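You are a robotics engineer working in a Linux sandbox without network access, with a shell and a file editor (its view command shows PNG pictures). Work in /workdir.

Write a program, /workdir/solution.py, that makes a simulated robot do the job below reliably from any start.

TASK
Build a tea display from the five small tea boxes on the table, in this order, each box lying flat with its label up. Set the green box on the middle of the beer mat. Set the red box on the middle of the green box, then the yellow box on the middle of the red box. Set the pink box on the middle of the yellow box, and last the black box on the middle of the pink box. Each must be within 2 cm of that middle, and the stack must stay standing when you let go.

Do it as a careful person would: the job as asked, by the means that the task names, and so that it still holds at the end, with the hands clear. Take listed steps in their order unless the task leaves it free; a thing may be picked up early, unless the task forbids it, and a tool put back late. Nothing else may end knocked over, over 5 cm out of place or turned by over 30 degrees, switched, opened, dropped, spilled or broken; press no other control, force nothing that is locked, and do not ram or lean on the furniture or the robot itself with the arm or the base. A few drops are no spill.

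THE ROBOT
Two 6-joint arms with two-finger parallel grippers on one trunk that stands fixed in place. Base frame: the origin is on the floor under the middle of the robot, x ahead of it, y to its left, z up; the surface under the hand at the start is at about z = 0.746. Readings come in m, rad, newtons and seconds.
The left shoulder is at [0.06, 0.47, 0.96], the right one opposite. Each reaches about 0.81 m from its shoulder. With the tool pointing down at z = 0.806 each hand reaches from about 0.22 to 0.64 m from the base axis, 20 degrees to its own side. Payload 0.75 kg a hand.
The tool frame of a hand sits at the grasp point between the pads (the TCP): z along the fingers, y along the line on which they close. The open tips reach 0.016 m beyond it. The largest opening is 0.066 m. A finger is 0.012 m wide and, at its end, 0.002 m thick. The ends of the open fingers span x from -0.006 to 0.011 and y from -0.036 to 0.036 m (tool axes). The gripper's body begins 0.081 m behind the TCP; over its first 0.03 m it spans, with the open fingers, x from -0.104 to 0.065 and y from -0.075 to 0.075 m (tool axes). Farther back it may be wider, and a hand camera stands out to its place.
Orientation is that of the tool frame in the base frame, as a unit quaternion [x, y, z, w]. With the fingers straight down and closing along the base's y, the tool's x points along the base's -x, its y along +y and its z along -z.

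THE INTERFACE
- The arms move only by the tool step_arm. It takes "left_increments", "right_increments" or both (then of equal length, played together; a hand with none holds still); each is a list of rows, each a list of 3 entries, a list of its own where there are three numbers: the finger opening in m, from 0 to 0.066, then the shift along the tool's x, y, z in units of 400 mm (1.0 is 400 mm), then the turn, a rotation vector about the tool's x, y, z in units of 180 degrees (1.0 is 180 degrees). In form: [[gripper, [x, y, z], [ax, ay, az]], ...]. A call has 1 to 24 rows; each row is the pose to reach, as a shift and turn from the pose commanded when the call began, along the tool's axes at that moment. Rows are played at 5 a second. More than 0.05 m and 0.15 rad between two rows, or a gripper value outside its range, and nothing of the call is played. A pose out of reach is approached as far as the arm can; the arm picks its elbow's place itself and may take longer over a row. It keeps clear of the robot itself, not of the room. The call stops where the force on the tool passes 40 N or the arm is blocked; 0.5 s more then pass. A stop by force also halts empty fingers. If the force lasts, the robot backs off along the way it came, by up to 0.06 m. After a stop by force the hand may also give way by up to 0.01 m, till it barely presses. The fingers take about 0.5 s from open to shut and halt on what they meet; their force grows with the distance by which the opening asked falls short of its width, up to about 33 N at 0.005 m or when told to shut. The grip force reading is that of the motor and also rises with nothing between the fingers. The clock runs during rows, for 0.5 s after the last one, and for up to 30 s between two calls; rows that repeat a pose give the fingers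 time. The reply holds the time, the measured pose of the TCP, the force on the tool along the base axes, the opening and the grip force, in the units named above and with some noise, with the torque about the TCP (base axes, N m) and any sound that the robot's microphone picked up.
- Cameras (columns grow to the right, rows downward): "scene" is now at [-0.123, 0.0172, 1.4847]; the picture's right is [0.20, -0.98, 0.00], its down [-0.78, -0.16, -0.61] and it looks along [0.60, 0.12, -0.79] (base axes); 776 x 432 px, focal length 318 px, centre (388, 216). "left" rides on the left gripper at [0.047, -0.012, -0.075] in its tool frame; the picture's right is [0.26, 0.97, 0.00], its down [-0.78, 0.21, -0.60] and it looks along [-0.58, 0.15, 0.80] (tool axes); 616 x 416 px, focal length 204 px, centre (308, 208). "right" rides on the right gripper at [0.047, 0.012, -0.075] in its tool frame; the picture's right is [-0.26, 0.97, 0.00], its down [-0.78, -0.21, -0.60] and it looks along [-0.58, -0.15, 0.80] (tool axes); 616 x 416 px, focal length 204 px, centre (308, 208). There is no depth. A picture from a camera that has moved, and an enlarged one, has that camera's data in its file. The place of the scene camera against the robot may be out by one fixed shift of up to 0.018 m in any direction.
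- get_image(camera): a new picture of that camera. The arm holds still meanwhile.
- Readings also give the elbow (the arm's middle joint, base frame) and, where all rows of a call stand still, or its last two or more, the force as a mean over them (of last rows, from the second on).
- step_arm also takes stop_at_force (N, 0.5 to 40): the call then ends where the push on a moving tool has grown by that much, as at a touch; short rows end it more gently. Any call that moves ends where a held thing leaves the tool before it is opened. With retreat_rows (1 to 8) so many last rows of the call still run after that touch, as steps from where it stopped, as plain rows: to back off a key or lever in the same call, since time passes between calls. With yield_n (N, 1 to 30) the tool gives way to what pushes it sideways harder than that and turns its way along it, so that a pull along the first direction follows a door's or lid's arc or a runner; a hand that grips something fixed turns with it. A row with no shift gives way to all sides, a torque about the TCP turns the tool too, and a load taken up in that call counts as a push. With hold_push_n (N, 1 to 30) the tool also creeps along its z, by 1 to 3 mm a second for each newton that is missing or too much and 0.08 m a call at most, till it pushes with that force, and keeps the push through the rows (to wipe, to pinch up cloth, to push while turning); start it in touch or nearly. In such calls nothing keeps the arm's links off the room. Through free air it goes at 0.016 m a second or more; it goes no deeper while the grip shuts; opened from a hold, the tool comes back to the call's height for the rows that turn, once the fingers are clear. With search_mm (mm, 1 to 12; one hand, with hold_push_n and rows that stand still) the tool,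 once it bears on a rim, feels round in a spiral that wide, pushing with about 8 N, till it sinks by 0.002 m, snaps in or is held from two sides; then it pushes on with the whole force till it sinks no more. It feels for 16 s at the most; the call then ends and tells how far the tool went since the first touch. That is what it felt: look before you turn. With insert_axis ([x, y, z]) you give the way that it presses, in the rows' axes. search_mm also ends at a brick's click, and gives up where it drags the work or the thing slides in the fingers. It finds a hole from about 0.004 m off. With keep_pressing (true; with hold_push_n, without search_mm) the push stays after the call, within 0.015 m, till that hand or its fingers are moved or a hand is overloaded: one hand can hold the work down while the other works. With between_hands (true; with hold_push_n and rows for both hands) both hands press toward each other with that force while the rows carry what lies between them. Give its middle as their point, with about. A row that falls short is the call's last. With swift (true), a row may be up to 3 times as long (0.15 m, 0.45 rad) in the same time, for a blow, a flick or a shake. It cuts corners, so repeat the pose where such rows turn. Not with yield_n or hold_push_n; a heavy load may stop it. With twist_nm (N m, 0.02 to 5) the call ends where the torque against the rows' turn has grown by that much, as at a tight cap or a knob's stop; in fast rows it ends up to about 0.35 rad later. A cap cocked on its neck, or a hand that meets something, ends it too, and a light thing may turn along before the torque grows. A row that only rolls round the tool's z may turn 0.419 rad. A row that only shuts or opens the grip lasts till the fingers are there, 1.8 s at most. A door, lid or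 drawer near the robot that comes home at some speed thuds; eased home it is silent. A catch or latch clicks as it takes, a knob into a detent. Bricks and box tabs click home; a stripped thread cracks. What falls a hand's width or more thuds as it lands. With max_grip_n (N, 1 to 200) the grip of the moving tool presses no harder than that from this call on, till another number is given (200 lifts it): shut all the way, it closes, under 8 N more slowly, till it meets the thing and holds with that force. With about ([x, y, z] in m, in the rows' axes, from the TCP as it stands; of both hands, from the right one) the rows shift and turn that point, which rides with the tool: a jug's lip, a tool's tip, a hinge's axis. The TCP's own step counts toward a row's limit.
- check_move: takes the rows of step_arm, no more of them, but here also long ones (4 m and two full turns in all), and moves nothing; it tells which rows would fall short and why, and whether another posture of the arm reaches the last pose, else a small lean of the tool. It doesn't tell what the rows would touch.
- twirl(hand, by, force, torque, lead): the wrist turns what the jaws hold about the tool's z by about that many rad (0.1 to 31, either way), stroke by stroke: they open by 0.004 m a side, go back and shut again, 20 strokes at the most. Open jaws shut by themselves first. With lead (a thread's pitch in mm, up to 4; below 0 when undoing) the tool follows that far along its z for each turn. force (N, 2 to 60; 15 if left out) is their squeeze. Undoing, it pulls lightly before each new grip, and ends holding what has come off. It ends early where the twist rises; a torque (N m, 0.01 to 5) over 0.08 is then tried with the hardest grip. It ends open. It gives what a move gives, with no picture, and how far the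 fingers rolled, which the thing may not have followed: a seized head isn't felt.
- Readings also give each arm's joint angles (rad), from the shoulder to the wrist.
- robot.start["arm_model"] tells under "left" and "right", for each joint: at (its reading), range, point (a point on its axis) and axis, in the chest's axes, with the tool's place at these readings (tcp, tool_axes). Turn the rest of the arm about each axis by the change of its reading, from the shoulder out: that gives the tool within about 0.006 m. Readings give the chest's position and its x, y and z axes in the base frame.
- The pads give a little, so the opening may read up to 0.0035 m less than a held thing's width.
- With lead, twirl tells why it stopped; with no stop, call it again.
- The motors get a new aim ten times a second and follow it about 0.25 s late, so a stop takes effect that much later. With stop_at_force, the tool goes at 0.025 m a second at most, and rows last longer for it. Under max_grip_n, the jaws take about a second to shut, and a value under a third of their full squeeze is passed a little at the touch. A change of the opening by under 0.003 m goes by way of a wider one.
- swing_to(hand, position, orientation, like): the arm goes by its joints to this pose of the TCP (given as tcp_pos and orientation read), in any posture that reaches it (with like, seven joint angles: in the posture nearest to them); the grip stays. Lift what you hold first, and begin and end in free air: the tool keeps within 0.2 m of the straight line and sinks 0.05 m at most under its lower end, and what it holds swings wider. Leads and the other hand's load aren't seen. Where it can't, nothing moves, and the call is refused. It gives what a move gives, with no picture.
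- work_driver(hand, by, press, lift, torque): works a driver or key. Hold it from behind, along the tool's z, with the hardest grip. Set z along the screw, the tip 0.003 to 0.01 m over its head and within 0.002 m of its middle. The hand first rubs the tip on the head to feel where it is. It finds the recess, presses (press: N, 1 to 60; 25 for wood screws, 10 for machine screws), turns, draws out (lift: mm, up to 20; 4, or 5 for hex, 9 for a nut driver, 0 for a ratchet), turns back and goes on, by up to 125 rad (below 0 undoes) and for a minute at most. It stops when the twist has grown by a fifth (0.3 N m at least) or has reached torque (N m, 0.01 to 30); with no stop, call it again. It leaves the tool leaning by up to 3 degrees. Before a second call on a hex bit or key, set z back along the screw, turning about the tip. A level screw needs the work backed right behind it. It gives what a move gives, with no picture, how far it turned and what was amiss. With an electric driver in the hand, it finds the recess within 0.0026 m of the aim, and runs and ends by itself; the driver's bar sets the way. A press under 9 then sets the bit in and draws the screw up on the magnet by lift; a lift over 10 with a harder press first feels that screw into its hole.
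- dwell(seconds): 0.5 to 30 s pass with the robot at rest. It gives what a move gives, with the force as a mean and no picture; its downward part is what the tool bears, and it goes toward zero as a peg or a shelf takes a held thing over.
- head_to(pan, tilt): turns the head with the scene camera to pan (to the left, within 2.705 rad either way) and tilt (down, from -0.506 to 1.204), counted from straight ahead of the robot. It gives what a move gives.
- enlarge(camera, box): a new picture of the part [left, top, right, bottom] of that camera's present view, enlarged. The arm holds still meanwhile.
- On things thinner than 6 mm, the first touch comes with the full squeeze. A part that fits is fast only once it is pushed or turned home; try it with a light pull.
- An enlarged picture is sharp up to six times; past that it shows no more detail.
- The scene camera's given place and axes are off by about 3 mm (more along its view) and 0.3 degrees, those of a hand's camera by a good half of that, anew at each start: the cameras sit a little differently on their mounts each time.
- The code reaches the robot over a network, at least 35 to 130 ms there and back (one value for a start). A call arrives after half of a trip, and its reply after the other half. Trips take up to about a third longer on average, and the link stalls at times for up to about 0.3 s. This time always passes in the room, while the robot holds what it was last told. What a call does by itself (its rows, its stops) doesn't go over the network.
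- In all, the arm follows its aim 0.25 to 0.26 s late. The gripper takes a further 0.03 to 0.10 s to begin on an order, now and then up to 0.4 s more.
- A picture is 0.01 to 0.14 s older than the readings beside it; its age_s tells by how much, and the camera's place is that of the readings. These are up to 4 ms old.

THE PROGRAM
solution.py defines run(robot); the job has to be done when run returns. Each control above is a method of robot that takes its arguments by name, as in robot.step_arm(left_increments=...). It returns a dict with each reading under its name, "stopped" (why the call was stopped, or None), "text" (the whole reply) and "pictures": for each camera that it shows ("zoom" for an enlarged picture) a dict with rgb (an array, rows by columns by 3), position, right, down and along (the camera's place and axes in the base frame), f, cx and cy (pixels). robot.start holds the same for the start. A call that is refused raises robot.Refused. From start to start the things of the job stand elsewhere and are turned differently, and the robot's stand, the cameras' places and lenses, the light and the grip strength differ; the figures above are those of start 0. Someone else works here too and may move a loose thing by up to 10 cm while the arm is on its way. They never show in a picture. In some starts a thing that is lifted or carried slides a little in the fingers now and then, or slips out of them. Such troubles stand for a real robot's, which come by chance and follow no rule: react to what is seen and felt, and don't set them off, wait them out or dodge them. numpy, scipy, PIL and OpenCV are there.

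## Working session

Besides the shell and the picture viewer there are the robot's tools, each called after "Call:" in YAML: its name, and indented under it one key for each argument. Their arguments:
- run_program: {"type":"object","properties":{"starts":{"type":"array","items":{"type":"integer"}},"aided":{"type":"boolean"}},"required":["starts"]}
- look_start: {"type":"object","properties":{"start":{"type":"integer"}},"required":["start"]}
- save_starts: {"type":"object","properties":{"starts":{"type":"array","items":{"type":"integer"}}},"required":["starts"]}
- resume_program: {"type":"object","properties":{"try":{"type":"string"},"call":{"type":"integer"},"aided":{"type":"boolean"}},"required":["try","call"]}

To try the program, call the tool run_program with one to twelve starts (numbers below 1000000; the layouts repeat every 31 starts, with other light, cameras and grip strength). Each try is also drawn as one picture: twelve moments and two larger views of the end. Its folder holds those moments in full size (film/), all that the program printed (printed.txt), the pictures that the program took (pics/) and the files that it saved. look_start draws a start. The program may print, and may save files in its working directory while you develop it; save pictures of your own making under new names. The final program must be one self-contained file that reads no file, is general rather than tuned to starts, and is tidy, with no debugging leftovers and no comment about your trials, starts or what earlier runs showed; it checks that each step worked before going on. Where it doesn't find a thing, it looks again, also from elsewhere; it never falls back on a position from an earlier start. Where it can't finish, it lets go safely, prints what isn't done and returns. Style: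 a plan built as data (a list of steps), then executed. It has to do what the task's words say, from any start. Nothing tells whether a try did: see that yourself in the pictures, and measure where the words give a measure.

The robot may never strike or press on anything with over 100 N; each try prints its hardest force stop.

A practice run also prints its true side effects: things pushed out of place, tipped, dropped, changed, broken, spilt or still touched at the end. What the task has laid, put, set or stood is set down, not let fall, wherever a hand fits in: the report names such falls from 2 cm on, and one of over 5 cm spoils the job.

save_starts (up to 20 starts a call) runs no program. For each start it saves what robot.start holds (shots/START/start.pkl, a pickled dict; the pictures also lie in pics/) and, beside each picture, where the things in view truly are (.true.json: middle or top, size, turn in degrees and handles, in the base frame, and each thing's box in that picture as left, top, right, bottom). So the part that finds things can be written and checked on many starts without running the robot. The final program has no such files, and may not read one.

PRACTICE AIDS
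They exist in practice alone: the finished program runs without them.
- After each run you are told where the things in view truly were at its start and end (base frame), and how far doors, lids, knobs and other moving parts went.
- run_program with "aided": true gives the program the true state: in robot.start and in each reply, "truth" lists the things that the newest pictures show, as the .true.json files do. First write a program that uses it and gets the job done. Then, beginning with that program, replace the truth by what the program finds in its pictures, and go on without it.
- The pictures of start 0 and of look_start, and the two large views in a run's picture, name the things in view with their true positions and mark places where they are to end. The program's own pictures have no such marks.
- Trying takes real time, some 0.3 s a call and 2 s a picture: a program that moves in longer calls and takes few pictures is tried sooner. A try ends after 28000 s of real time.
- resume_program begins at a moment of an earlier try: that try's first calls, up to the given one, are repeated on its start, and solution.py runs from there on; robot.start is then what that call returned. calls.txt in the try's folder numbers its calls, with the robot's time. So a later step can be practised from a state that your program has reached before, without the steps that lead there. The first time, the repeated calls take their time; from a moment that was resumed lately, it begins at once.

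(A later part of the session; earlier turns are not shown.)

View /workdir/dev/a.png

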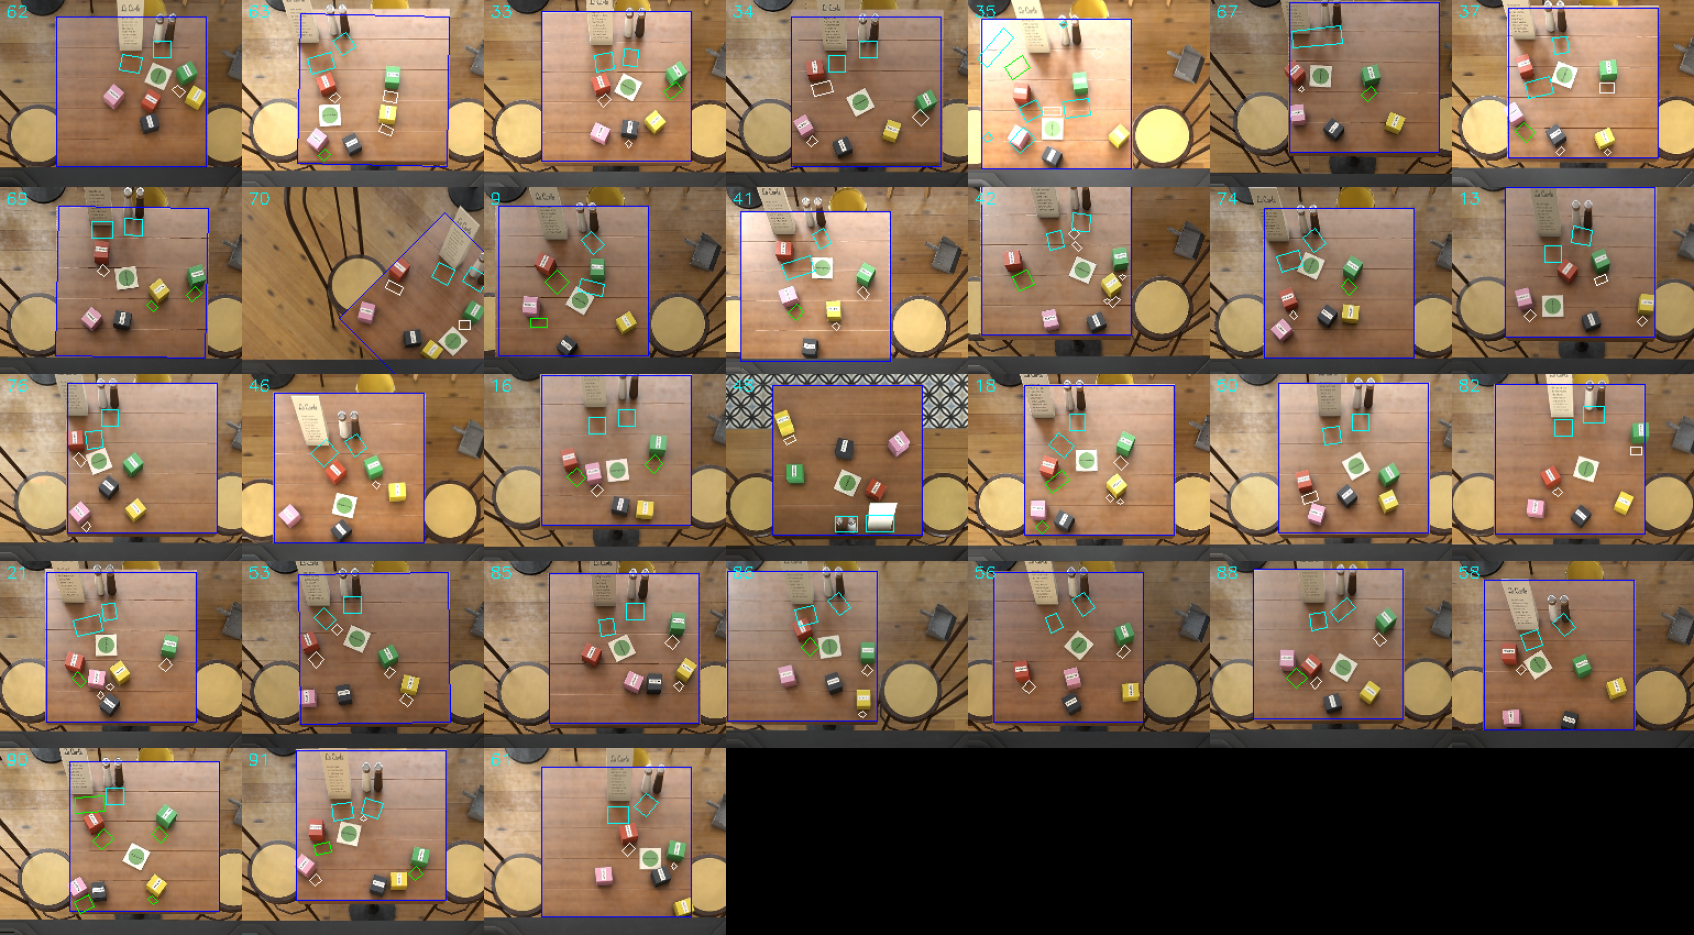

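```bash
cd /workdir/dev; ls; wc -l p*.py; cat p1_base.py p2_vision.py
```

```text
a.png
b.png
build.py
casts.npy
col.py
common.py
cs.py
data.py
devlog.py
dims.py
ed.py
ev.py
exp1.py
exp2.py
exp3.py
exp4.py
exp5.py
explib.py
far.py
fing.py
fing2.py
fing3.py
heads.py
ih.py
j1.py
j2.py
jd.pkl
jo.py
jo2.py
kf.py
kin.py
lk.py
lp.py
m1.png
m2.png
montage.py
off.pkl
old
ov.png
ov.py
p1_base.py
p2_vision.py
p2b_top.py
p3_arm.py
p4_table.py
p5_plan.py
p6_job.py
reach.py
replay.py
simplan.py
sm.sh
sq.py
t4.py
th.py
th.txt
top.py
tops.pkl
tt.py
tv.py
vis0.py
wb.py
wb2.py
wb3.py
  114 p1_base.py
  276 p2_vision.py
   62 p2b_top.py
  201 p3_arm.py
   95 p4_table.py
  250 p5_plan.py
  173 p6_job.py
 1171 total
"""Builds a display of five tea boxes, stacked on a beer mat.

The head camera finds the things.  Each grasp and each setting down is then
steered by the hand's own camera, because the arm's readings are too coarse
for a 60 mm box in a 66 mm opening.  Lengths are in m, angles in rad, and a
pose is a 4 x 4 matrix in the base frame unless its name says otherwise.
"""
import itertools
from collections import namedtuple

import cv2
import numpy as np
from numpy.linalg import inv, norm
from scipy import ndimage
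from scipy.spatial.transform import Rotation

# ---------------------------------------------------------------- the job

Step = namedtuple("Step", "box onto")
PLAN = [
    Step("green", "mat"),
    Step("red", "green"),
    Step("yellow", "red"),
    Step("pink", "yellow"),
    Step("black", "pink"),
]
BOXES = [step.box for step in PLAN]
TOLERANCE = 0.02

TABLE_Z = 0.746
BOX_HALF = np.array([0.030, 0.035, 0.014])  # the label runs along x
MAT_HALF = np.array([0.0475, 0.0475, 0.0015])
LABEL_HALF = np.array([0.0256, 0.0099])
DISC_RADIUS = 0.0361
UP = np.array([0.0, 0.0, 1.0])
DEG = np.pi / 180


class Trouble(Exception):
    """An attempt failed; the robot looks again and makes a new one."""


# ---------------------------------------------------------------- geometry

def pose(axes=np.eye(3), place=(0, 0, 0)):
    matrix = np.eye(4)
    matrix[:3, :3], matrix[:3, 3] = axes, place
    return matrix


def turn(vector):
    return Rotation.from_rotvec(vector).as_matrix()


def turn_of(axes):
    return Rotation.from_matrix(axes[:3, :3]).as_rotvec()


def rot_z(angle):
    c, s = np.cos(angle), np.sin(angle)
    return np.array([[c, -s, 0], [s, c, 0], [0, 0, 1]])


def rot_y(angle):
    c, s = np.cos(angle), np.sin(angle)
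    return np.array([[c, 0, s], [0, 1, 0], [-s, 0, c]])


def apply(frame, points):
    return np.asarray(points) @ frame[:3, :3].T + frame[:3, 3]


def shifted(frame, shift):
    return pose(frame[:3, :3], frame[:3, 3] + shift)


def between(a, b, share):
    axes = turn(share * turn_of(b[:3, :3] @ a[:3, :3].T)) @ a[:3, :3]
    return pose(axes, a[:3, 3] + share * (b[:3, 3] - a[:3, 3]))


def wrap(angle, period=2 * np.pi):
    return (angle + period / 2) % period - period / 2


def bearing(vector):
    return np.arctan2(vector[1], vector[0])


def yaw_of(frame):
    return bearing(frame[:3, 0])


def apart(a, b):
    """The distance between two poses, seen from above."""
    return norm(a[:2, 3] - b[:2, 3])


def half_size(name):
    return MAT_HALF if name == "mat" else BOX_HALF


def corners(half):
    return np.array(list(itertools.product((-1, 1), repeat=3))) * half


def first(items):
    return items[0]


def ramp(value, zero, one):
    return np.clip((value - zero) / (one - zero), 0, 1)


# ---------------------------------------------------------------- pictures

# Hue (middle and half width, degrees), saturation and brightness ranges.
SHADES = {
    "green": ((130, 42), (0.17, 2), (0.08, 2)),
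    "red": ((0, 17), (0.38, 2), (0.12, 2)),
    "yellow": ((60, 17), (0.28, 2), (0.2, 2)),
    "pink": ((-42, 42), (0.09, 0.55), (0.3, 2)),
    "black": ((0, 360), (-1, 0.3), (-1, 0.55)),
    "pale": ((0, 360), (-1, 0.22), (0.45, 2)),
}
# The same, where the shine of a window has washed the colour out.
SHINY_SHADES = {
    "green": ((140, 52), (0.07, 2), (0.45, 2)),
    "red": ((-10, 23), (0.1, 2), (0.45, 2)),
    "yellow": ((66, 18), (0.14, 2), (0.45, 2)),
    "pink": ((-50, 50), (0.03, 0.55), (0.45, 2)),
    "black": ((0, 360), (-1, 0.2), (-1, 0.72)),
    "pale": SHADES["pale"],
}


def shade(rgb, name, shades=SHADES):
    """How well each colour of a picture fits a named one, from 0 to 1."""
    hsv = cv2.cvtColor((rgb + 4) / np.float32(259), cv2.COLOR_RGB2HSV)
    hue, sat, val = np.moveaxis(hsv, -1, 0)
    (middle, width), sats, vals = shades[name]
    fit = ramp(abs(wrap(hue - middle, 360)), width + 3, width - 3)
    for value, (low, high) in ((sat, sats), (val, vals)):
        fit = fit * ramp(value, low - 0.04, low + 0.04) * ramp(value, high + 0.04, high - 0.04)
    return fit.astype(np.float32)


class View:
    """A picture, freed of its camera's tint, with its pose and a mask of what is hidden in it."""

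    def __init__(self, picture, camera=None, tint=1):
        rgb = np.asarray(picture["rgb"], np.float32)
        self.rgb = np.where(rgb > 252, rgb, np.minimum(rgb / np.float32(tint), 255))
        self.focal = picture["f"]
        self.centre = np.array([picture["cx"], picture["cy"]]) - 0.5
        self.camera = camera_pose(picture) if camera is None else camera
        self.clear = np.ones(self.rgb.shape[:2], np.float32)

    def project(self, points):
        local = (np.asarray(points) - self.camera[:3, 3]) @ self.camera[:3, :3]
        return self.centre + self.focal * local[..., :2] / np.maximum(local[..., 2:], 0.004)

    def colours(self, pixels):
        return cv2.remap(self.rgb, pixels.astype(np.float32), None, cv2.INTER_LINEAR,
                         borderMode=cv2.BORDER_REPLICATE)

    def shows(self, pixels):
        return cv2.remap(self.clear, pixels.astype(np.float32), None, cv2.INTER_LINEAR)

    def hide(self, points, margin):
        """Masks the convex body with these corners, and a margin in pixels."""
        hull = cv2.convexHull(np.clip(self.project(points), -2e4, 2e4).round().astype(np.int32))
        cv2.fillConvexPoly(self.clear, hull, 0)
        cv2.polylines(self.clear, [hull], True, 0, max(1, int(2 * margin)))

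    def pixels_per_m(self, point):
        return self.focal / max((point - self.camera[:3, 3]) @ self.camera[:3, 2], 0.02)


def tint_of(greys):
    """A camera's colour cast, by those of these colours that are nearly grey."""
    greys = greys[(np.ptp(greys, axis=1) < 0.28 * greys.max(axis=1)) & (greys[:, 1] > 25)]
    return greys.mean(axis=0) / greys.mean() if len(greys) else np.ones(3)


def camera_pose(picture):
    axes = np.stack([picture["right"], picture["down"], picture["along"]], axis=1)
    return pose(Rotation.from_matrix(axes).as_matrix(), picture["position"])


# Sample points on a thing's edges, the piece of edge that each stands for, steps
# that lead out of the coloured side, and the colour of that side.
Outline = namedtuple("Outline", "points along outward colour")


def line_samples(start, end, outward, colour, count):
    share = np.linspace(0.1, 0.9, count)[:, None]
    start, end = np.asarray(start, float), np.asarray(end, float)
    return Outline(start + share * (end - start), np.tile((end - start) / count, (count, 1)),
                   np.tile(outward, (count, 1)), np.full(count, colour))


def joined(outlines):
    return Outline(*map(np.concatenate, zip(*outlines)))


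def rectangle(half, height, colour, sense, spacing):
    """The edges of a level rectangle, coloured inside (sense 1) or outside (-1)."""
    axes, parts = np.eye(3), []
    for (i, k), side in itertools.product(((0, 1), (1, 0)), (-1, 1)):
        middle, reach = UP * height + side * axes[i] * half[i], axes[k] * half[k]
        parts.append(line_samples(middle - reach, middle + reach, sense * side * axes[i], colour,
                                  int(2 * half[k] / spacing)))
    return joined(parts)


def outline(name, eye):
    """The edges of a thing that show from eye, both in the thing's own frame."""
    if name == "mat":
        angles = np.linspace(0, 2 * np.pi, 48, endpoint=False)
        spokes = np.stack([np.cos(angles), np.sin(angles), 0 * angles], axis=1)
        pieces = np.cross(UP, spokes) * DISC_RADIUS * angles[1]
        disc = Outline(UP * MAT_HALF[2] + DISC_RADIUS * spokes, pieces, spokes, np.full(48, "green"))
        return joined([disc, rectangle(MAT_HALF, MAT_HALF[2], "pale", 1, 0.008)])
    half, axes, parts = BOX_HALF, np.eye(3), []
    for i, j, k in ((0, 1, 2), (1, 2, 0), (2, 0, 1)):
        for a, b in itertools.product((-1, 1), repeat=2):
            if (a * eye[i] > half[i]) != (b * eye[j] > half[j]):
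                outward = a * axes[i] + b * axes[j]
                middle, reach = outward * half, axes[k] * half[k]
                parts.append(line_samples(middle - reach, middle + reach, outward, name, int(400 * half[k])))
    if eye[2] - half[2] > 0.15 * norm(eye):
        parts.append(rectangle(LABEL_HALF, half[2], name, -1, 0.004))
    return joined(parts)


# One finger in the tool frame, with y counted outward from its pad: the three
# edges that the hand camera sees at its tip, and the corners of its body.
FINGER_EDGES = [
    ((0.0084, 0.0036, 0.0159), (0.0146, 0.0170, -0.015), (1, 1, 0)),
    ((0.0089, 0.0, 0.0159), (-0.0009, 0.0, 0.0159), (0, 0, 1)),
    ((-0.0009, 0.0, 0.0159), (-0.0121, 0.0031, -0.015), (-1, 0, 0)),
]
FINGER_BODY = np.array([(-0.001, 0, 0.016), (0.009, 0, 0.016), (0.0084, 0.0036, 0.016),
                        (-0.027, 0.005, -0.058), (0.029, 0.002, -0.055), (0.0225, 0.035, -0.055)])
FINGER_TINT = np.array([1.03, 1.005, 0.965])  # grey, lit from below by the wood


def finger_points(points, opening, side):
    return (np.asarray(points) + (0, opening / 2, 0)) * (1, side, 1)


def finger_outline(opening):
    return joined([line_samples(finger_points(start, opening, side), finger_points(end, opening, side),
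                                np.multiply(outward, (1, side, 1)), "black", 10)
                   for side in (-1, 1) for start, end, outward in FINGER_EDGES])


def hide_fingers(view, tool, opening, margin):
    for side in (-1, 1):
        view.hide(apply(tool, finger_points(FINGER_BODY, opening, side)), margin)


def edge_offsets(view, pixels, normals, colours, reach):
    """Along each normal, how far off the given colour ends, and whether it does."""
    steps = np.arange(-reach - 2, reach + 2.01, 0.5)
    line = pixels[:, None] + steps[:, None] * normals[:, None]
    across = (normals[:, ::-1] * (1, -1))[:, None]
    profile = sum(view.colours(line + k * across) for k in (-1, 0, 1)) / 3
    inside = np.zeros(profile.shape[:2])
    for colour in set(colours):
        part = profile[colours == colour]
        inside[colours == colour] = np.maximum(shade(part, colour), 0.5 * shade(part, colour, SHINY_SHADES))
    level = np.sqrt(profile + 4)
    contrast = norm(level[:, 6:-2] - level[:, 2:-6], axis=2)
    before, after, steps = inside[:, :-8], inside[:, 8:], steps[4:-4]
    merit = contrast * before * (1.1 - after) * (1 - 0.4 * (steps / reach) ** 2)
    rows, best = np.arange(len(pixels)), merit.argmax(axis=1)
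    near = np.clip(best[:, None] + np.arange(-2, 3), 1, len(steps) - 2)
    peak = near[rows, contrast[rows[:, None], near].argmax(axis=1)]
    a, b, c = (contrast[rows, peak + k] for k in (-1, 0, 1))
    fraction = np.clip(0.5 * (a - c) / np.minimum(a - 2 * b + c, -1e-6), -1, 1)
    return steps[peak] + 0.5 * fraction, merit[rows, best] > 0.25


# length: the pixels of the outline that lie on edges of the picture; share: their
# part of the visible outline; visible: the part of the outline that is not hidden.
Fit = namedtuple("Fit", "pose length share visible")


def fit_outline(view, model, guess, slack, reach=0.005):
    """Moves a thing's pose till its outline lies on the picture's edges.

    model(eye) gives the outline; slack is how far the guess may be out, in
    shift along and turn about its own axes.
    """
    change, frame, stiffness = np.zeros(6), guess, 1 / np.square(slack)
    for span in np.geomspace(max(reach * view.pixels_per_m(guess[:3, 3]), 3), 2, 7):
        shape = model(apply(inv(frame), view.camera[:3, 3]))
        pixels = view.project(apply(frame, shape.points))
        pieces = view.project(apply(frame, shape.points + shape.along / 20)) - pixels
        outward = view.project(apply(frame, shape.points + 1e-4 * shape.outward)) - pixels
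        lengths = norm(pieces, axis=1) + 1e-9
        normals = pieces[:, ::-1] * (1, -1) / lengths[:, None]
        normals[(normals * outward).sum(axis=1) < 0] *= -1
        visible = view.shows(pixels[None])[0] > 0.99
        offsets, found = edge_offsets(view, pixels, normals, shape.colour, np.ceil(span))
        targets = pixels + offsets[:, None] * normals
        found &= visible & (view.shows(targets[None])[0] > 0.99)
        for _ in range(3):
            points = apply(frame, shape.points)
            pixels = view.project(points)
            misses = ((targets - pixels) * normals).sum(axis=1)
            by_shift = np.stack([((view.project(points + 1e-5 * axis) - pixels) * normals).sum(axis=1) / 1e-5
                                 for axis in frame[:3, :3].T], axis=1)
            slope = np.hstack([by_shift, np.cross(shape.points, by_shift)])
            weight = found / (1 + (misses / (0.35 * span)) ** 2) ** 2 / span ** 2
            change += np.linalg.solve(slope.T * weight @ slope + np.diag(stiffness),
                                      slope.T * weight @ misses - stiffness * change)
            frame = guess @ pose(turn(change[3:]), change[:3])
    close = found & (abs(misses) < max(1.2, 0.0005 * view.pixels_per_m(frame[:3, 3])))
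    return Fit(frame, 20 * lengths[close].sum(), lengths[close].sum() / (lengths[visible].sum() + 1e-9), visible.mean())


def pattern_masks(name, yaw, cell):
    """Where a thing's top shows which colour, as weights seen from above."""
    side = np.arange(-int(0.066 / cell), int(0.066 / cell) + 1) * cell
    x, y, _ = np.moveaxis(np.stack(np.broadcast_arrays(side[:, None], side, 0.0), axis=-1) @ rot_z(yaw), -1, 0)
    if name == "mat":
        radius = np.hypot(x, y)
        border = (np.maximum(abs(x), abs(y)) < MAT_HALF[0] - cell / 2) & (radius > DISC_RADIUS + cell)
        return [("green", radius < DISC_RADIUS - cell), ("pale", border)]
    flanks = [(abs(x) < BOX_HALF[0]) & (abs(y - at) < 0.011) for at in (-0.023, 0.023)]
    return [(name, flanks[0]), (name, flanks[1]), ("pale", (abs(x) < LABEL_HALF[0]) & (abs(y) < LABEL_HALF[1]))]


def search_level(view, name, middle, radius, yaws, cell=0.002):
    """The likeliest poses of a thing that lies level, at about middle's height."""
    side = np.arange(-radius - 0.05, radius + 0.05, cell)
    grid = middle + np.stack(np.broadcast_arrays(side[:, None], side, half_size(name)[2]), axis=-1)
    pixels = view.project(grid)
    rgb, shown = view.colours(pixels), view.shows(pixels)
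    own = "green" if name == "mat" else name
    fits = {own: shade(rgb, own)}
    fits["pale"] = shade(rgb, "pale") * (1 - fits[own])
    if name == "pink":  # so light a colour may be overexposed
        fits[own] = np.maximum(fits[own], ramp(rgb[..., ::2].min(axis=-1), 235, 250) * ramp(rgb[..., 1], 275, 245))
    if name != "mat":
        fits["pale"] = cv2.morphologyEx(fits["pale"], cv2.MORPH_CLOSE, np.ones((3, 3)))
    scores = np.ones((len(yaws),) + shown.shape, np.float32)
    for score, yaw in zip(scores, yaws):
        for colour, mask in pattern_masks(name, yaw, cell):
            weights = (mask / mask.sum()).astype(np.float32)
            score *= cv2.filter2D(fits[colour] * shown + 0.6 * (1 - shown), -1, weights, borderType=cv2.BORDER_CONSTANT)
    best, found = scores.max(axis=0) * shown, []
    while len(found) < 3 and best.max() > 0.12:
        i, j = np.unravel_index(best.argmax(), best.shape)
        found.append(pose(rot_z(yaws[scores[:, i, j].argmax()]), (*grid[i, j, :2], middle[2])))
        best[norm(grid[..., :2] - grid[i, j, :2], axis=-1) < 0.03] = 0
    return found


def best_fit(fits, enough):
    """The first of these fits whose share is enough, else the best; None if none is good."""
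    best = None
    for fit in filter(is_good, fits):
        if best is None or fit.share > best.share:
            best = fit
        if best.share > enough:
            break
    return best


def is_good(fit):
    return fit is not None and fit.share > 0.6 and fit.visible > 0.35


def refit(view, name, guess, slack, reach=0.005):
    """Fits a thing's outline; a second round mends a guess that was far out."""
    fit = fit_outline(view, lambda eye: outline(name, eye), guess, slack, reach)
    if fit.share > 0.92:
        return fit
    again = fit_outline(view, lambda eye: outline(name, eye), pose(guess[:3, :3], fit.pose[:3, 3]), slack, reach)
    return max(fit, again, key=lambda fit: fit.share)


def find_level(view, name, middle, radius, yaws, slack):
    """The best fit of a level thing with its print up, or None."""
    fits = (refit(view, name, guess, slack) for guess in search_level(view, name, middle, radius, yaws))
    return next(filter(is_good, fits), None)
```

```bash
cd /workdir/dev; cat p2b_top.py; echo -------; cat old/p2b_top_v1.py; echo ------; cat sq.py heads.py
```

```text
# ---------------------------------------------------------------- the table top

# A block of something that the hands must not touch.
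Solid = namedtuple("Solid", "pose half")

TABLE_HALF = 0.34
CELL = 0.005
TALLEST = 0.15


def level_grid(reach, cell):
    steps = np.arange(-round(reach / cell), round(reach / cell) + 1) * cell
    return np.stack(np.broadcast_arrays(steps[:, None], steps, 0.0), axis=-1)


def find_top(view, places):
    """The pose of the square table top that holds these places, by its four edges."""
    grid, half = level_grid(2 * TABLE_HALF, CELL), round(TABLE_HALF / CELL)
    found = []
    for yaw in np.arange(-45, 45) * DEG:
        frame = pose(rot_z(yaw), (*places.mean(axis=0)[:2], TABLE_Z))
        pixels = view.project(apply(frame, grid))
        level, shown, score = np.sqrt(view.colours(pixels) + 4), view.shows(pixels) > 0.99, 0
        for axis in (0, 1):
            step = np.minimum(*(norm(np.roll(level, k, axis) - np.roll(level, -k, axis), axis=2) for k in (1, 2)))
            edge = np.where(np.roll(shown, 2, axis) & np.roll(shown, -2, axis), ramp(step, 0.3, 1.3), 0.3)
            line = ndimage.uniform_filter1d(edge, 2 * half, 1 - axis)
            score = score + np.roll(line, half, axis) + np.roll(line, -half, axis)
        for place in apply(inv(frame), places):
            score[abs(grid - place).max(axis=2) > TABLE_HALF - 0.015] = 0
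        found.append((score.max(), frame @ pose(place=grid.reshape(-1, 3)[score.argmax()])))
    return max(found, key=first)[1]


def off_colour(rgb, grid, shown):
    """Where the colour departs from that of the wood, which changes smoothly."""
    red, green, blue = np.moveaxis(np.log(rgb + 8), -1, 0)
    tones = np.stack([(red - green) / 0.075, (2 * green - red - blue) / 0.1, green / 0.5], axis=-1)
    terms = np.stack([grid[..., 0] ** i * grid[..., 1] ** j for i in range(4) for j in range(4 - i)], axis=-1)
    misses = norm(tones - np.median(tones[shown], axis=0), axis=-1)
    for limit in (2, 1.5, 1, 0.7, 0.7, 0.7):
        wood = shown & (misses < limit)
        misses = norm(tones - terms @ np.linalg.lstsq(terms[wood], tones[wood], rcond=None)[0], axis=-1)
    return shown & (misses > 1)


def find_clutter(view, top):
    """What else is on the table; each thing is taken to stand upright on its near end."""
    grid = level_grid(TABLE_HALF - 0.015, CELL)
    cells, eye = apply(top, grid), view.camera[:3, 3]
    pixels = view.project(cells)
    odd = off_colour(cv2.GaussianBlur(view.colours(pixels), (0, 0), 0.7), grid, view.shows(pixels) > 0.99)
    odd = cv2.morphologyEx(np.uint8(odd), cv2.MORPH_CLOSE, np.ones((3, 3)))
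    blobs, count = ndimage.label(ndimage.binary_opening(odd, iterations=2))
    ranges, clutter = norm(cells[..., :2] - eye[:2], axis=-1), []
    for blob in (blobs == k for k in range(1, count + 1)):
        nearest, farthest = ranges[blob].min(), ranges[blob].max()
        is_cut_off = abs(grid[blob & (ranges > farthest - CELL)]).max() > grid.max() - CELL
        height = TALLEST if is_cut_off else min(TALLEST, (eye[2] - TABLE_Z) * (1 - nearest / farthest))
        middle, size, angle = cv2.minAreaRect(np.float32(cells[blob & (ranges < nearest + 0.07), :2]))
        clutter.append(Solid(pose(rot_z(angle * DEG), (*middle, TABLE_Z)), np.append(np.add(size, CELL) / 2, height)))
    return clutter
-------
# A block of something that the hands must not touch.
Solid = namedtuple("Solid", "pose half")

CELL = 0.005
CELLS = np.stack(np.meshgrid(np.arange(0.15, 1.0, CELL), np.arange(-0.75, 0.75, CELL), [TABLE_Z], indexing="ij"),
                 axis=-1)[:, :, 0]
TALLEST = 0.15


def cell_of(points):
    return np.round((np.asarray(points)[..., :2] - CELLS[0, 0, :2]) / CELL).astype(np.int32)


def hull_mask(cells):
    mask = np.zeros(CELLS.shape[:2], np.uint8)
    return cv2.fillConvexPoly(mask, cv2.convexHull(np.int32(cells[:, ::-1])), 1) > 0


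def opened(mask, radius):
    core = ndimage.distance_transform_edt(mask) * CELL > radius
    return core.any() & (ndimage.distance_transform_edt(~core) * CELL <= radius)


def table_top(view, things):
    """How far each cell is inside the table's known part, and what else stands there.

    The wood between the things gives the table's colour.  Whatever breaks that
    colour within the table's outline is taken to stand upright on its near end.
    """
    for name, thing in things.items():
        view.hide(apply(thing, corners(half_size(name) + 0.004)), 2)
    pixels = view.project(CELLS)
    rgb, shown = cv2.GaussianBlur(view.colours(pixels), (0, 0), 0.7), view.shows(pixels) > 0.99
    hsv = cv2.cvtColor((rgb + 4) / np.float32(259), cv2.COLOR_RGB2HSV)
    among = hull_mask(cell_of(np.vstack([apply(thing, corners(half_size(name))) for name, thing in things.items()])))
    usual = np.median(hsv[among & shown], axis=0)
    hue, sat, val = wrap(hsv[..., 0] - usual[0], 360), hsv[..., 1] / usual[1], hsv[..., 2] / usual[2]
    wood = shown & (hue < 3) & (hue > -10) & (sat > 0.3) & (val > 0.5)
    patches, _ = ndimage.label(opened(wood | among, 0.025))
    top = among | hull_mask(np.argwhere(wood & np.isin(patches, patches[among & (patches > 0)])))
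    top = ndimage.binary_erosion(top, iterations=4)
    near = ndimage.distance_transform_edt(~among) * CELL < 0.09
    inside = ndimage.distance_transform_edt(among | (near & top)) * CELL
    glare = (rgb[..., 0] > 245) & (sat > 0.25)
    odd = shown & top & ~glare & ((hue > 6) | (hue < -13) | (sat < 0.25) | (val < 0.45))
    blobs, count = ndimage.label(opened(ndimage.binary_closing(odd, iterations=2), 0.012))
    eye = view.camera[:3, 3]
    ranges = norm(CELLS[..., :2] - eye[:2], axis=-1)
    clutter = []
    for blob in (blobs == k for k in range(1, count + 1)):
        nearest, farthest = ranges[blob].min(), ranges[blob].max()
        far_end = ndimage.binary_dilation(blob & (ranges > farthest - CELL), iterations=2)
        height = min(TALLEST, (eye[2] - TABLE_Z) * (1 - nearest / farthest)) if top[far_end].all() else TALLEST
        middle, size, angle = cv2.minAreaRect(np.float32(CELLS[blob & (ranges < nearest + 0.07), :2]))
        clutter.append(Solid(pose(rot_z(angle * DEG), (*middle, TABLE_Z)), np.append(np.add(size, CELL) / 2, height)))
    return inside, clutter
------
from heads import *
import time
PLATE=np.array([(x,y,.835) for x in (0.02,.17) for y in (-.7,.7)])
CELLS = np.stack(np.meshgrid(np.arange(0.15, 1.0, CELL), np.arange(-0.5, 0.6, CELL), [TABLE_Z], indexing="ij"),axis=-1)[:, :, 0]
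def cell_of(points): return np.round((np.asarray(points)[..., :2] - CELLS[0, 0, :2]) / CELL).astype(np.int32)
def rect(im,F,h,col): cv2.polylines(im,[np.ascontiguousarray(cell_of(apply(F,np.array([(-1,-1,0),(-1,1,0),(1,1,0),(1,-1,0)])*h))[:,::-1])],True,col,1)
if __name__=='__main__':
    ims=[]
    try: tops=pickle.load(open('tops.pkl','rb'))
    except: tops={}
    for r,Rb,tb,Z,T in heads():
        v=View(Z[0]['pictures']['zoom'],tint=tb.tint); things=states(r)[0][1]
        v.hide(PLATE,3)
        for name, thing in things.items(): v.hide(apply(thing, corners(half_size(name) + 0.004)), 2)
        if r not in tops: tops[r]=find_top(v,np.array([t[:3,3] for t in things.values()]))
        F=tops[r]; C=find_clutter(v,F)
        im=v.colours(v.project(CELLS)).astype(np.uint8)
        rect(im,F,.34,(0,0,255))
        for c in C: rect(im,c.pose,c.half,(0,255,255) if c.half[2]>.1 else (0,255,0) if c.half[2]>.05 else (255,255,255))
        im=im[::-1,::-1].copy()
        cv2.putText(im,r[9:],(5,15),0,.5,(0,255,255),1); ims.append(im)
    pickle.dump(tops,open('tops.pkl','wb'))
    sheet(ims,7,'a.png',1.1)
from cs import *
import glob,os
from common import NAMES
for f in ("p2b_top.py","p3_arm.py","p4_table.py","p5_plan.py"): exec(open(f).read())
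def heads():
    for r in sorted(glob.glob('../runs/01[789]_*'),key=lambda r:int(r.split('start')[1])%31):
        r=os.path.basename(r); L=load(r)
        class Rb: start=L[0][2]
        tb=Table(Rb); Z=[x[2] for x in L if x[0]=='enlarge']
        T={NAMES.get(t['name'],t['name']):t for x in L for t in x[2].get('truth') or []}
        yield r,Rb,tb,Z,T
if __name__=='__main__':
    ims=[]
    for r,Rb,tb,Z,T in heads():
        v=View(Z[0]['pictures']['zoom'],tint=tb.tint); im=v.colours(v.project(CELLS)).astype(np.uint8)[::-1,::-1].copy()
        cv2.putText(im,r[9:],(5,15),0,.5,(0,255,255),1); ims.append(im)
        if r.endswith('35'): cv2.imwrite('b.png',np.hstack([Z[0]['pictures']['zoom']['rgb'],v.rgb.astype(np.uint8)])[...,::-1])
    sheet(ims,5,'a.png',1)
```

```bash
cd /workdir/dev; cat p3_arm.py p4_table.py
```

```text
# ---------------------------------------------------------------- the arms

SHOULDERS = {"left": np.array([0.06, 0.47, 0.96]), "right": np.array([0.06, -0.47, 0.96])}
UPPER_ARM = np.array([0.0596, 0.0, 0.3])
FOREARM, HAND = 0.3, 0.1997
CRANK = np.arctan2(UPPER_ARM[0], UPPER_ARM[2])
OPEN = 0.066
GRIP_N = 18
FAST, CARRY, SLOW = 0.18, 0.09, 0.03  # m/s
ROW_TIME, MOST_ROWS = 0.2, 24
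LAG_MARGIN = np.array([1.5, 4, 4, 1, 3, 1]) / 1000

# What stands between an arm's readings and the head camera's map of the table:
# an error of each joint, then a shift, a turn about z and a change of scale.
ERROR_SPREAD = np.array([15, 12, 20, 45, 35, 45, 11, 11, 2, 15, 12]) / 1000
ERROR_DRIFT = np.array([0, 0, 0, 0, 0, 0, 1.5, 1.5, 0.8, 10, 0]) / 1000
SIGHT_NOISE = np.array([0.3, 0.3, 0.3, 10, 10, 4]) / 1000


def tool_axes(heading, lean):
    """Fingers down, closing across the heading, with the tips leant toward it."""
    return rot_z(heading) @ rot_y(-lean) @ np.diag([-1.0, 1.0, -1.0])


def links(side, joints):
    """The elbow's place and the tool's pose at these joint angles."""
    waist, shoulder, elbow, swivel, pitch, roll = joints
    upper = rot_z(waist) @ rot_y(shoulder)
    fore = upper @ rot_y(elbow)
    axes = fore @ rot_z(swivel) @ rot_y(pitch) @ rot_z(roll)
    bend = SHOULDERS[side] + upper @ UPPER_ARM
    return bend, pose(axes, bend + FOREARM * fore[:, 2] + HAND * axes[:, 2])


def joints_for(side, tool):
    """The joint angles, elbow up, for a pose; past the reach the arm is straight."""
    wrist = tool[:3, 3] - HAND * tool[:3, 2] - SHOULDERS[side]
    upper = norm(UPPER_ARM)
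    bend = np.arccos(np.clip((wrist @ wrist - upper ** 2 - FOREARM ** 2) / (2 * upper * FOREARM), -1, 1))
    rise = np.arctan2(norm(wrist[:2]), wrist[2]) - np.arctan2(FOREARM * np.sin(bend), upper + FOREARM * np.cos(bend))
    rest = (rot_z(bearing(wrist)) @ rot_y(rise + bend)).T @ tool[:3, :3]
    return np.array([bearing(wrist), rise - CRANK, bend + CRANK, bearing(rest[:, 2]),
                     np.arccos(np.clip(rest[2, 2], -1, 1)), np.arctan2(rest[2, 1], -rest[2, 0])])


def mapped(tool, errors):
    """A pose of the tool as it lies on the head camera's map."""
    scale = 1 + errors[10] * (1 - UP)
    return pose(rot_z(errors[9]) @ tool[:3, :3], tool[:3, 3] * scale + errors[6:9])


def unmapped(tool, errors):
    scale = 1 + errors[10] * (1 - UP)
    return pose(rot_z(-errors[9]) @ tool[:3, :3], (tool[:3, 3] - errors[6:9]) / scale)


def lag_limits(joints):
    """How far friction and weight keep each joint off its aim, going up and down."""
    a, b, c = np.sin([joints[1] + CRANK, joints[1] + joints[2], joints[1] + joints[2] + joints[4]])
    going_up = [-5, 0.7 + 8.8 * a - 5.4 * b + 3.2 * c, -7 + 4.3 * b + 5.3 * c, -3.4, -5.6 + 7.4 * c, -4.5]
    going_down = [4.6, 21 + 27 * a + 7.5 * b + 6.3 * c, -23.6 + 44 * b - 10.2 * c, 3.4, 5.9 + 3.9 * c, 4.5]
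    return np.array([going_up, going_down]) / 1000


def stepped(poses, shift, angle):
    """The way through these poses, after the first, in steps no longer than given."""
    way = []
    for a, b in zip(poses, poses[1:]):
        count = int(max(norm(b[:3, 3] - a[:3, 3]) / shift, norm(turn_of(inv(a) @ b)) / angle)) + 1
        way += [between(a, b, k / count) for k in range(1, count + 1)]
    return way


class Arm:
    """One arm, with what has been learnt of the errors of its readings."""

    def __init__(self, robot, side):
        self.robot, self.side = robot, side
        self.note(robot.start)
        self.aim, self.opening = self.reading, OPEN
        self.errors, self.doubt = 0 * ERROR_SPREAD, np.diag(ERROR_SPREAD ** 2)
        self.tried = []
        self.given_mount = inv(self.reading) @ camera_pose(robot.start["pictures"][side])
        self.mount, self.mount_share = self.given_mount, 0.6
        view = View(robot.start["pictures"][side], self.mount)
        hide_fingers(view, pose(), OPEN, 0)
        self.tint = tint_of(view.rgb[ndimage.binary_erosion(view.clear == 0, iterations=6)]) / FINGER_TINT

    def note(self, reply):
        axes = Rotation.from_quat(reply[self.side + "_orientation"]).as_matrix()
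        self.reading = pose(axes, reply[self.side + "_tcp_pos"])
        self.width = reply[self.side + "_gripper_width"]
        self.stopped = reply["stopped"]

    def tool_with(self, errors):
        return mapped(links(self.side, joints_for(self.side, self.reading) + errors[:6])[1], errors)

    @property
    def tool(self):
        """Where the tool is among the things, as far as is known."""
        return self.tool_with(self.errors)

    @property
    def holds(self):
        return self.opening == 0 and self.width > 0.02

    def joints_at(self, tool):
        return joints_for(self.side, unmapped(tool, self.errors)) - self.errors[:6]

    def learn(self, seen, thing):
        """Mends the errors (a Kalman step) by a known thing that the hand saw at seen.

        Tells whether it did, which it doesn't if no error can explain the miss.
        """
        from_tool = inv(self.tool) @ seen

        def miss(errors):
            found = self.tool_with(errors) @ from_tool
            return np.append(thing[:3, 3] - found[:3, 3], turn_of(thing @ inv(found)))

        now = miss(self.errors)
        slope = np.stack([now - miss(self.errors + step) for step in 1e-5 * np.eye(len(self.errors))], axis=1) / 1e-5
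        doubt = self.doubt + np.diag(ERROR_DRIFT ** 2)
        spread = slope @ doubt @ slope.T + np.diag(SIGHT_NOISE ** 2)
        if norm(now[:3]) > 0.006 + 3 * np.sqrt(np.trace(spread[:3, :3])):
            return False
        gain = doubt @ slope.T @ inv(spread)
        self.errors, self.doubt = self.errors + gain @ now, doubt - gain @ slope @ doubt
        return True

    def play(self, aims, **options):
        aims = stepped([self.aim] + aims, 0.047, 0.14)
        for first in range(0, len(aims), MOST_ROWS):
            part = aims[first:first + MOST_ROWS]
            steps = [inv(self.aim) @ aim for aim in part]
            rows = [[self.opening, (step[:3, 3] / 0.4).round(6).tolist(), (turn_of(step) / np.pi).round(6).tolist()]
                    for step in steps]
            self.note(self.robot.step_arm(**{self.side + "_increments": rows}, **options))
            if self.stopped:
                self.aim = self.reading
                raise Trouble(f"the {self.side} arm was stopped: {self.stopped}")
            self.aim = part[-1]

    def move(self, *goals, speed=SLOW):
        """Goes through the goals in straight lines, leading each joint by its lag."""
        joints = joints_for(self.side, self.reading)
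        lag, limits, aims = joints - joints_for(self.side, self.aim), lag_limits(joints), []
        for tool in stepped([self.tool, *goals], speed * ROW_TIME, 4 * speed * ROW_TIME + 0.01):
            wanted = self.joints_at(tool)
            up, down = wanted - joints > 0.0008, wanted - joints < -0.0008
            excess, limits = lag - limits, lag_limits(wanted)
            lag = np.select([up, down], [limits[0] + np.minimum(excess[0], LAG_MARGIN),
                                         limits[1] + np.maximum(excess[1], -LAG_MARGIN)], lag)
            joints = np.where(up | down, wanted, joints)
            aims.append(links(self.side, joints - lag)[1])
        self.play(aims + aims[-1:])

    def settle(self, goal, within):
        """Edges up to a near goal till the tool is within that much along each of its axes."""
        for _ in range(5):
            if (abs((inv(goal) @ self.tool)[:3, 3]) < within).all():
                return
            self.move(goal)

    def sink(self, goal, within):
        """Goes down to a goal in two goes at most; tells whether it came within that height."""
        for _ in range(2):
            self.move(goal)
            if self.tool[2, 3] < goal[2, 3] + within:
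                return True
        return False

    def set_fingers(self, opening):
        self.opening = opening
        self.play([self.aim] * 4, max_grip_n=GRIP_N)

    def swing(self, tool):
        joints = joints_for(self.side, tool) * ((-1, 1, 1, -1, 1, -1) if self.side == "left" else 1)
        self.note(self.robot.swing_to(hand=self.side, position=tool[:3, 3].tolist(),
                                      orientation=Rotation.from_matrix(tool[:3, :3]).as_quat().tolist(),
                                      like=np.insert(joints, 2, 0).tolist()))
        self.aim = self.reading if self.stopped else tool

    def view(self):
        """A new picture from the hand, with the fingers masked."""
        picture = self.robot.get_image(camera=self.side)["pictures"][self.side]
        self.reading = camera_pose(picture) @ inv(self.given_mount)
        if self.mount_share < 0.8 and self.opening == OPEN:
            self.calibrate(picture)
        view = View(picture, self.tool @ self.mount, self.tint)
        hide_fingers(view, self.tool, self.width, 3)
        return view

    def calibrate(self, picture):
        """Finds the camera's place on the gripper from where it sees the fingertips."""
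        view = View(picture, self.mount, self.tint)
        fits = [fit_outline(view, lambda eye: finger_outline(OPEN), pose(place=depth * self.mount[:3, 2]),
                            [0.002] * 3 + [1e-4] * 3, reach=0.004) for depth in (0, -0.003, 0.003)]
        best = max(fits, key=lambda fit: fit.share)
        if best.share > self.mount_share:
            self.mount, self.mount_share = shifted(self.mount, -best.pose[:3, 3]), best.share
# ---------------------------------------------------------------- the table

GAZES = [(0.0, 0.88), (0.3, 0.98), (-0.3, 0.98)]  # the head's pan and tilt
WORKSPACE = np.array([(x, y, TABLE_Z) for x in (0.2, 0.95) for y in (-0.55, 0.55)])
PLATE_PATCH = np.array([[(x, y / 100, 0.833) for x in (0.1, 0.12, 0.14)] for y in range(-20, 21)])  # plain grey
LEVEL_SLACK = [0.02, 0.02, 1e-4, 1e-3, 1e-3, 0.3]
ANY_YAW = np.arange(0, 180, 15) * DEG


def top_of(name, thing):
    return apply(thing, corners(half_size(name)))[:, 2].max()


class Table:
    """Where the things were last seen, and what else is on the table."""

    def __init__(self, robot):
        self.robot = robot
        self.things, self.missing = {}, []
        self.inside, self.clutter = None, []
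        self.gaze, self.wide = None, None
        view = View(robot.start["pictures"]["scene"])
        pixels = view.project(PLATE_PATCH)
        self.tint = tint_of(view.colours(pixels)[view.shows(pixels) > 0.99])

    def head_view(self, gaze, points):
        """An enlarged picture that holds these points."""
        if gaze != self.gaze:
            self.robot.head_to(pan=gaze[0], tilt=gaze[1])
            self.gaze, self.wide = gaze, View(self.robot.get_image(camera="scene")["pictures"]["scene"])
        pixels, size = self.wide.project(points), self.wide.clear.shape[::-1]
        box = np.clip([pixels.min(axis=0), pixels.max(axis=0)], 0, size).astype(int)
        return View(self.robot.enlarge(camera="scene", box=box.ravel().tolist())["pictures"]["zoom"], tint=self.tint)

    def surroundings(self):
        if len(self.things) <= len(BOXES):
            return WORKSPACE
        return np.vstack([thing[:3, 3] + corners(np.array([0.08, 0.08, 0.02])) for thing in self.things.values()])

    def survey(self):
        """Finds all things anew with the head's camera."""
        self.missing = BOXES + ["mat"]
        for gaze, points in [(GAZES[0], self.surroundings())] + [(gaze, WORKSPACE) for gaze in GAZES]:
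            view = self.head_view(gaze, points)
            self.search(view)
            if self.inside is None and len(self.things) > 3:
                self.inside, self.clutter = table_top(view, self.things)
            if not self.missing:
                return

    def search(self, view):
        """Looks for the missing things, nearest first, as they hide those behind."""
        eye = view.camera[:3, 3]
        for name in sorted(BOXES + ["mat"], key=lambda name: norm(self.things.get(name, pose())[:3, 3] - eye)):
            if name in self.missing:
                thing = self.locate(view, name)
                if thing is None:
                    continue
                self.things[name] = thing
                self.missing.remove(name)
            if name != "mat":
                view.hide(apply(self.things[name], corners(BOX_HALF)), 1.5)

    def locate(self, view, name):
        last, half = self.things.get(name), half_size(name)[2]
        places, fits = [(np.array([0.55, 0, TABLE_Z + half]), 0.55)], []
        if last is not None:
            fits.append(refit(view, name, last, LEVEL_SLACK))
            if fits[0].share > 0.75 and fits[0].visible > 0.15:
                return fits[0].pose
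            places.insert(0, (last[:3, 3], 0.04))
        fits += [find_level(view, name, middle, radius, ANY_YAW, LEVEL_SLACK) for middle, radius in places]
        if any(map(is_good, fits)):
            return best_fit(fits, 1).pose
        if last is not None and any(box not in self.missing for box in self.loads(name)):
            return last
        return None

    def loads(self, name):
        """The boxes that lie on a thing."""
        thing = self.things[name]
        reach = half_size(name)[1] + BOX_HALF[0] - 0.01
        return [box for box in BOXES if box in self.things and box != name and apart(self.things[box], thing) < reach
                and -0.005 < self.things[box][2, 3] - top_of(name, thing) - BOX_HALF[2] < 0.01]

    def is_done(self, step):
        if set(step) & set(self.missing):
            return False
        box, base = self.things[step.box], self.things[step.onto]
        allowed = TOLERANCE * (0.85 if self.loads(step.box) else 0.5)
        return step.box in self.loads(step.onto) and box[2, 2] > 0.99 and apart(box, base) < allowed

    def depth_inside(self, point):
        """How far a point is from the edge of the table's known part."""
        return self.inside[tuple(np.clip(cell_of(point), 0, np.array(self.inside.shape) - 1))]
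```

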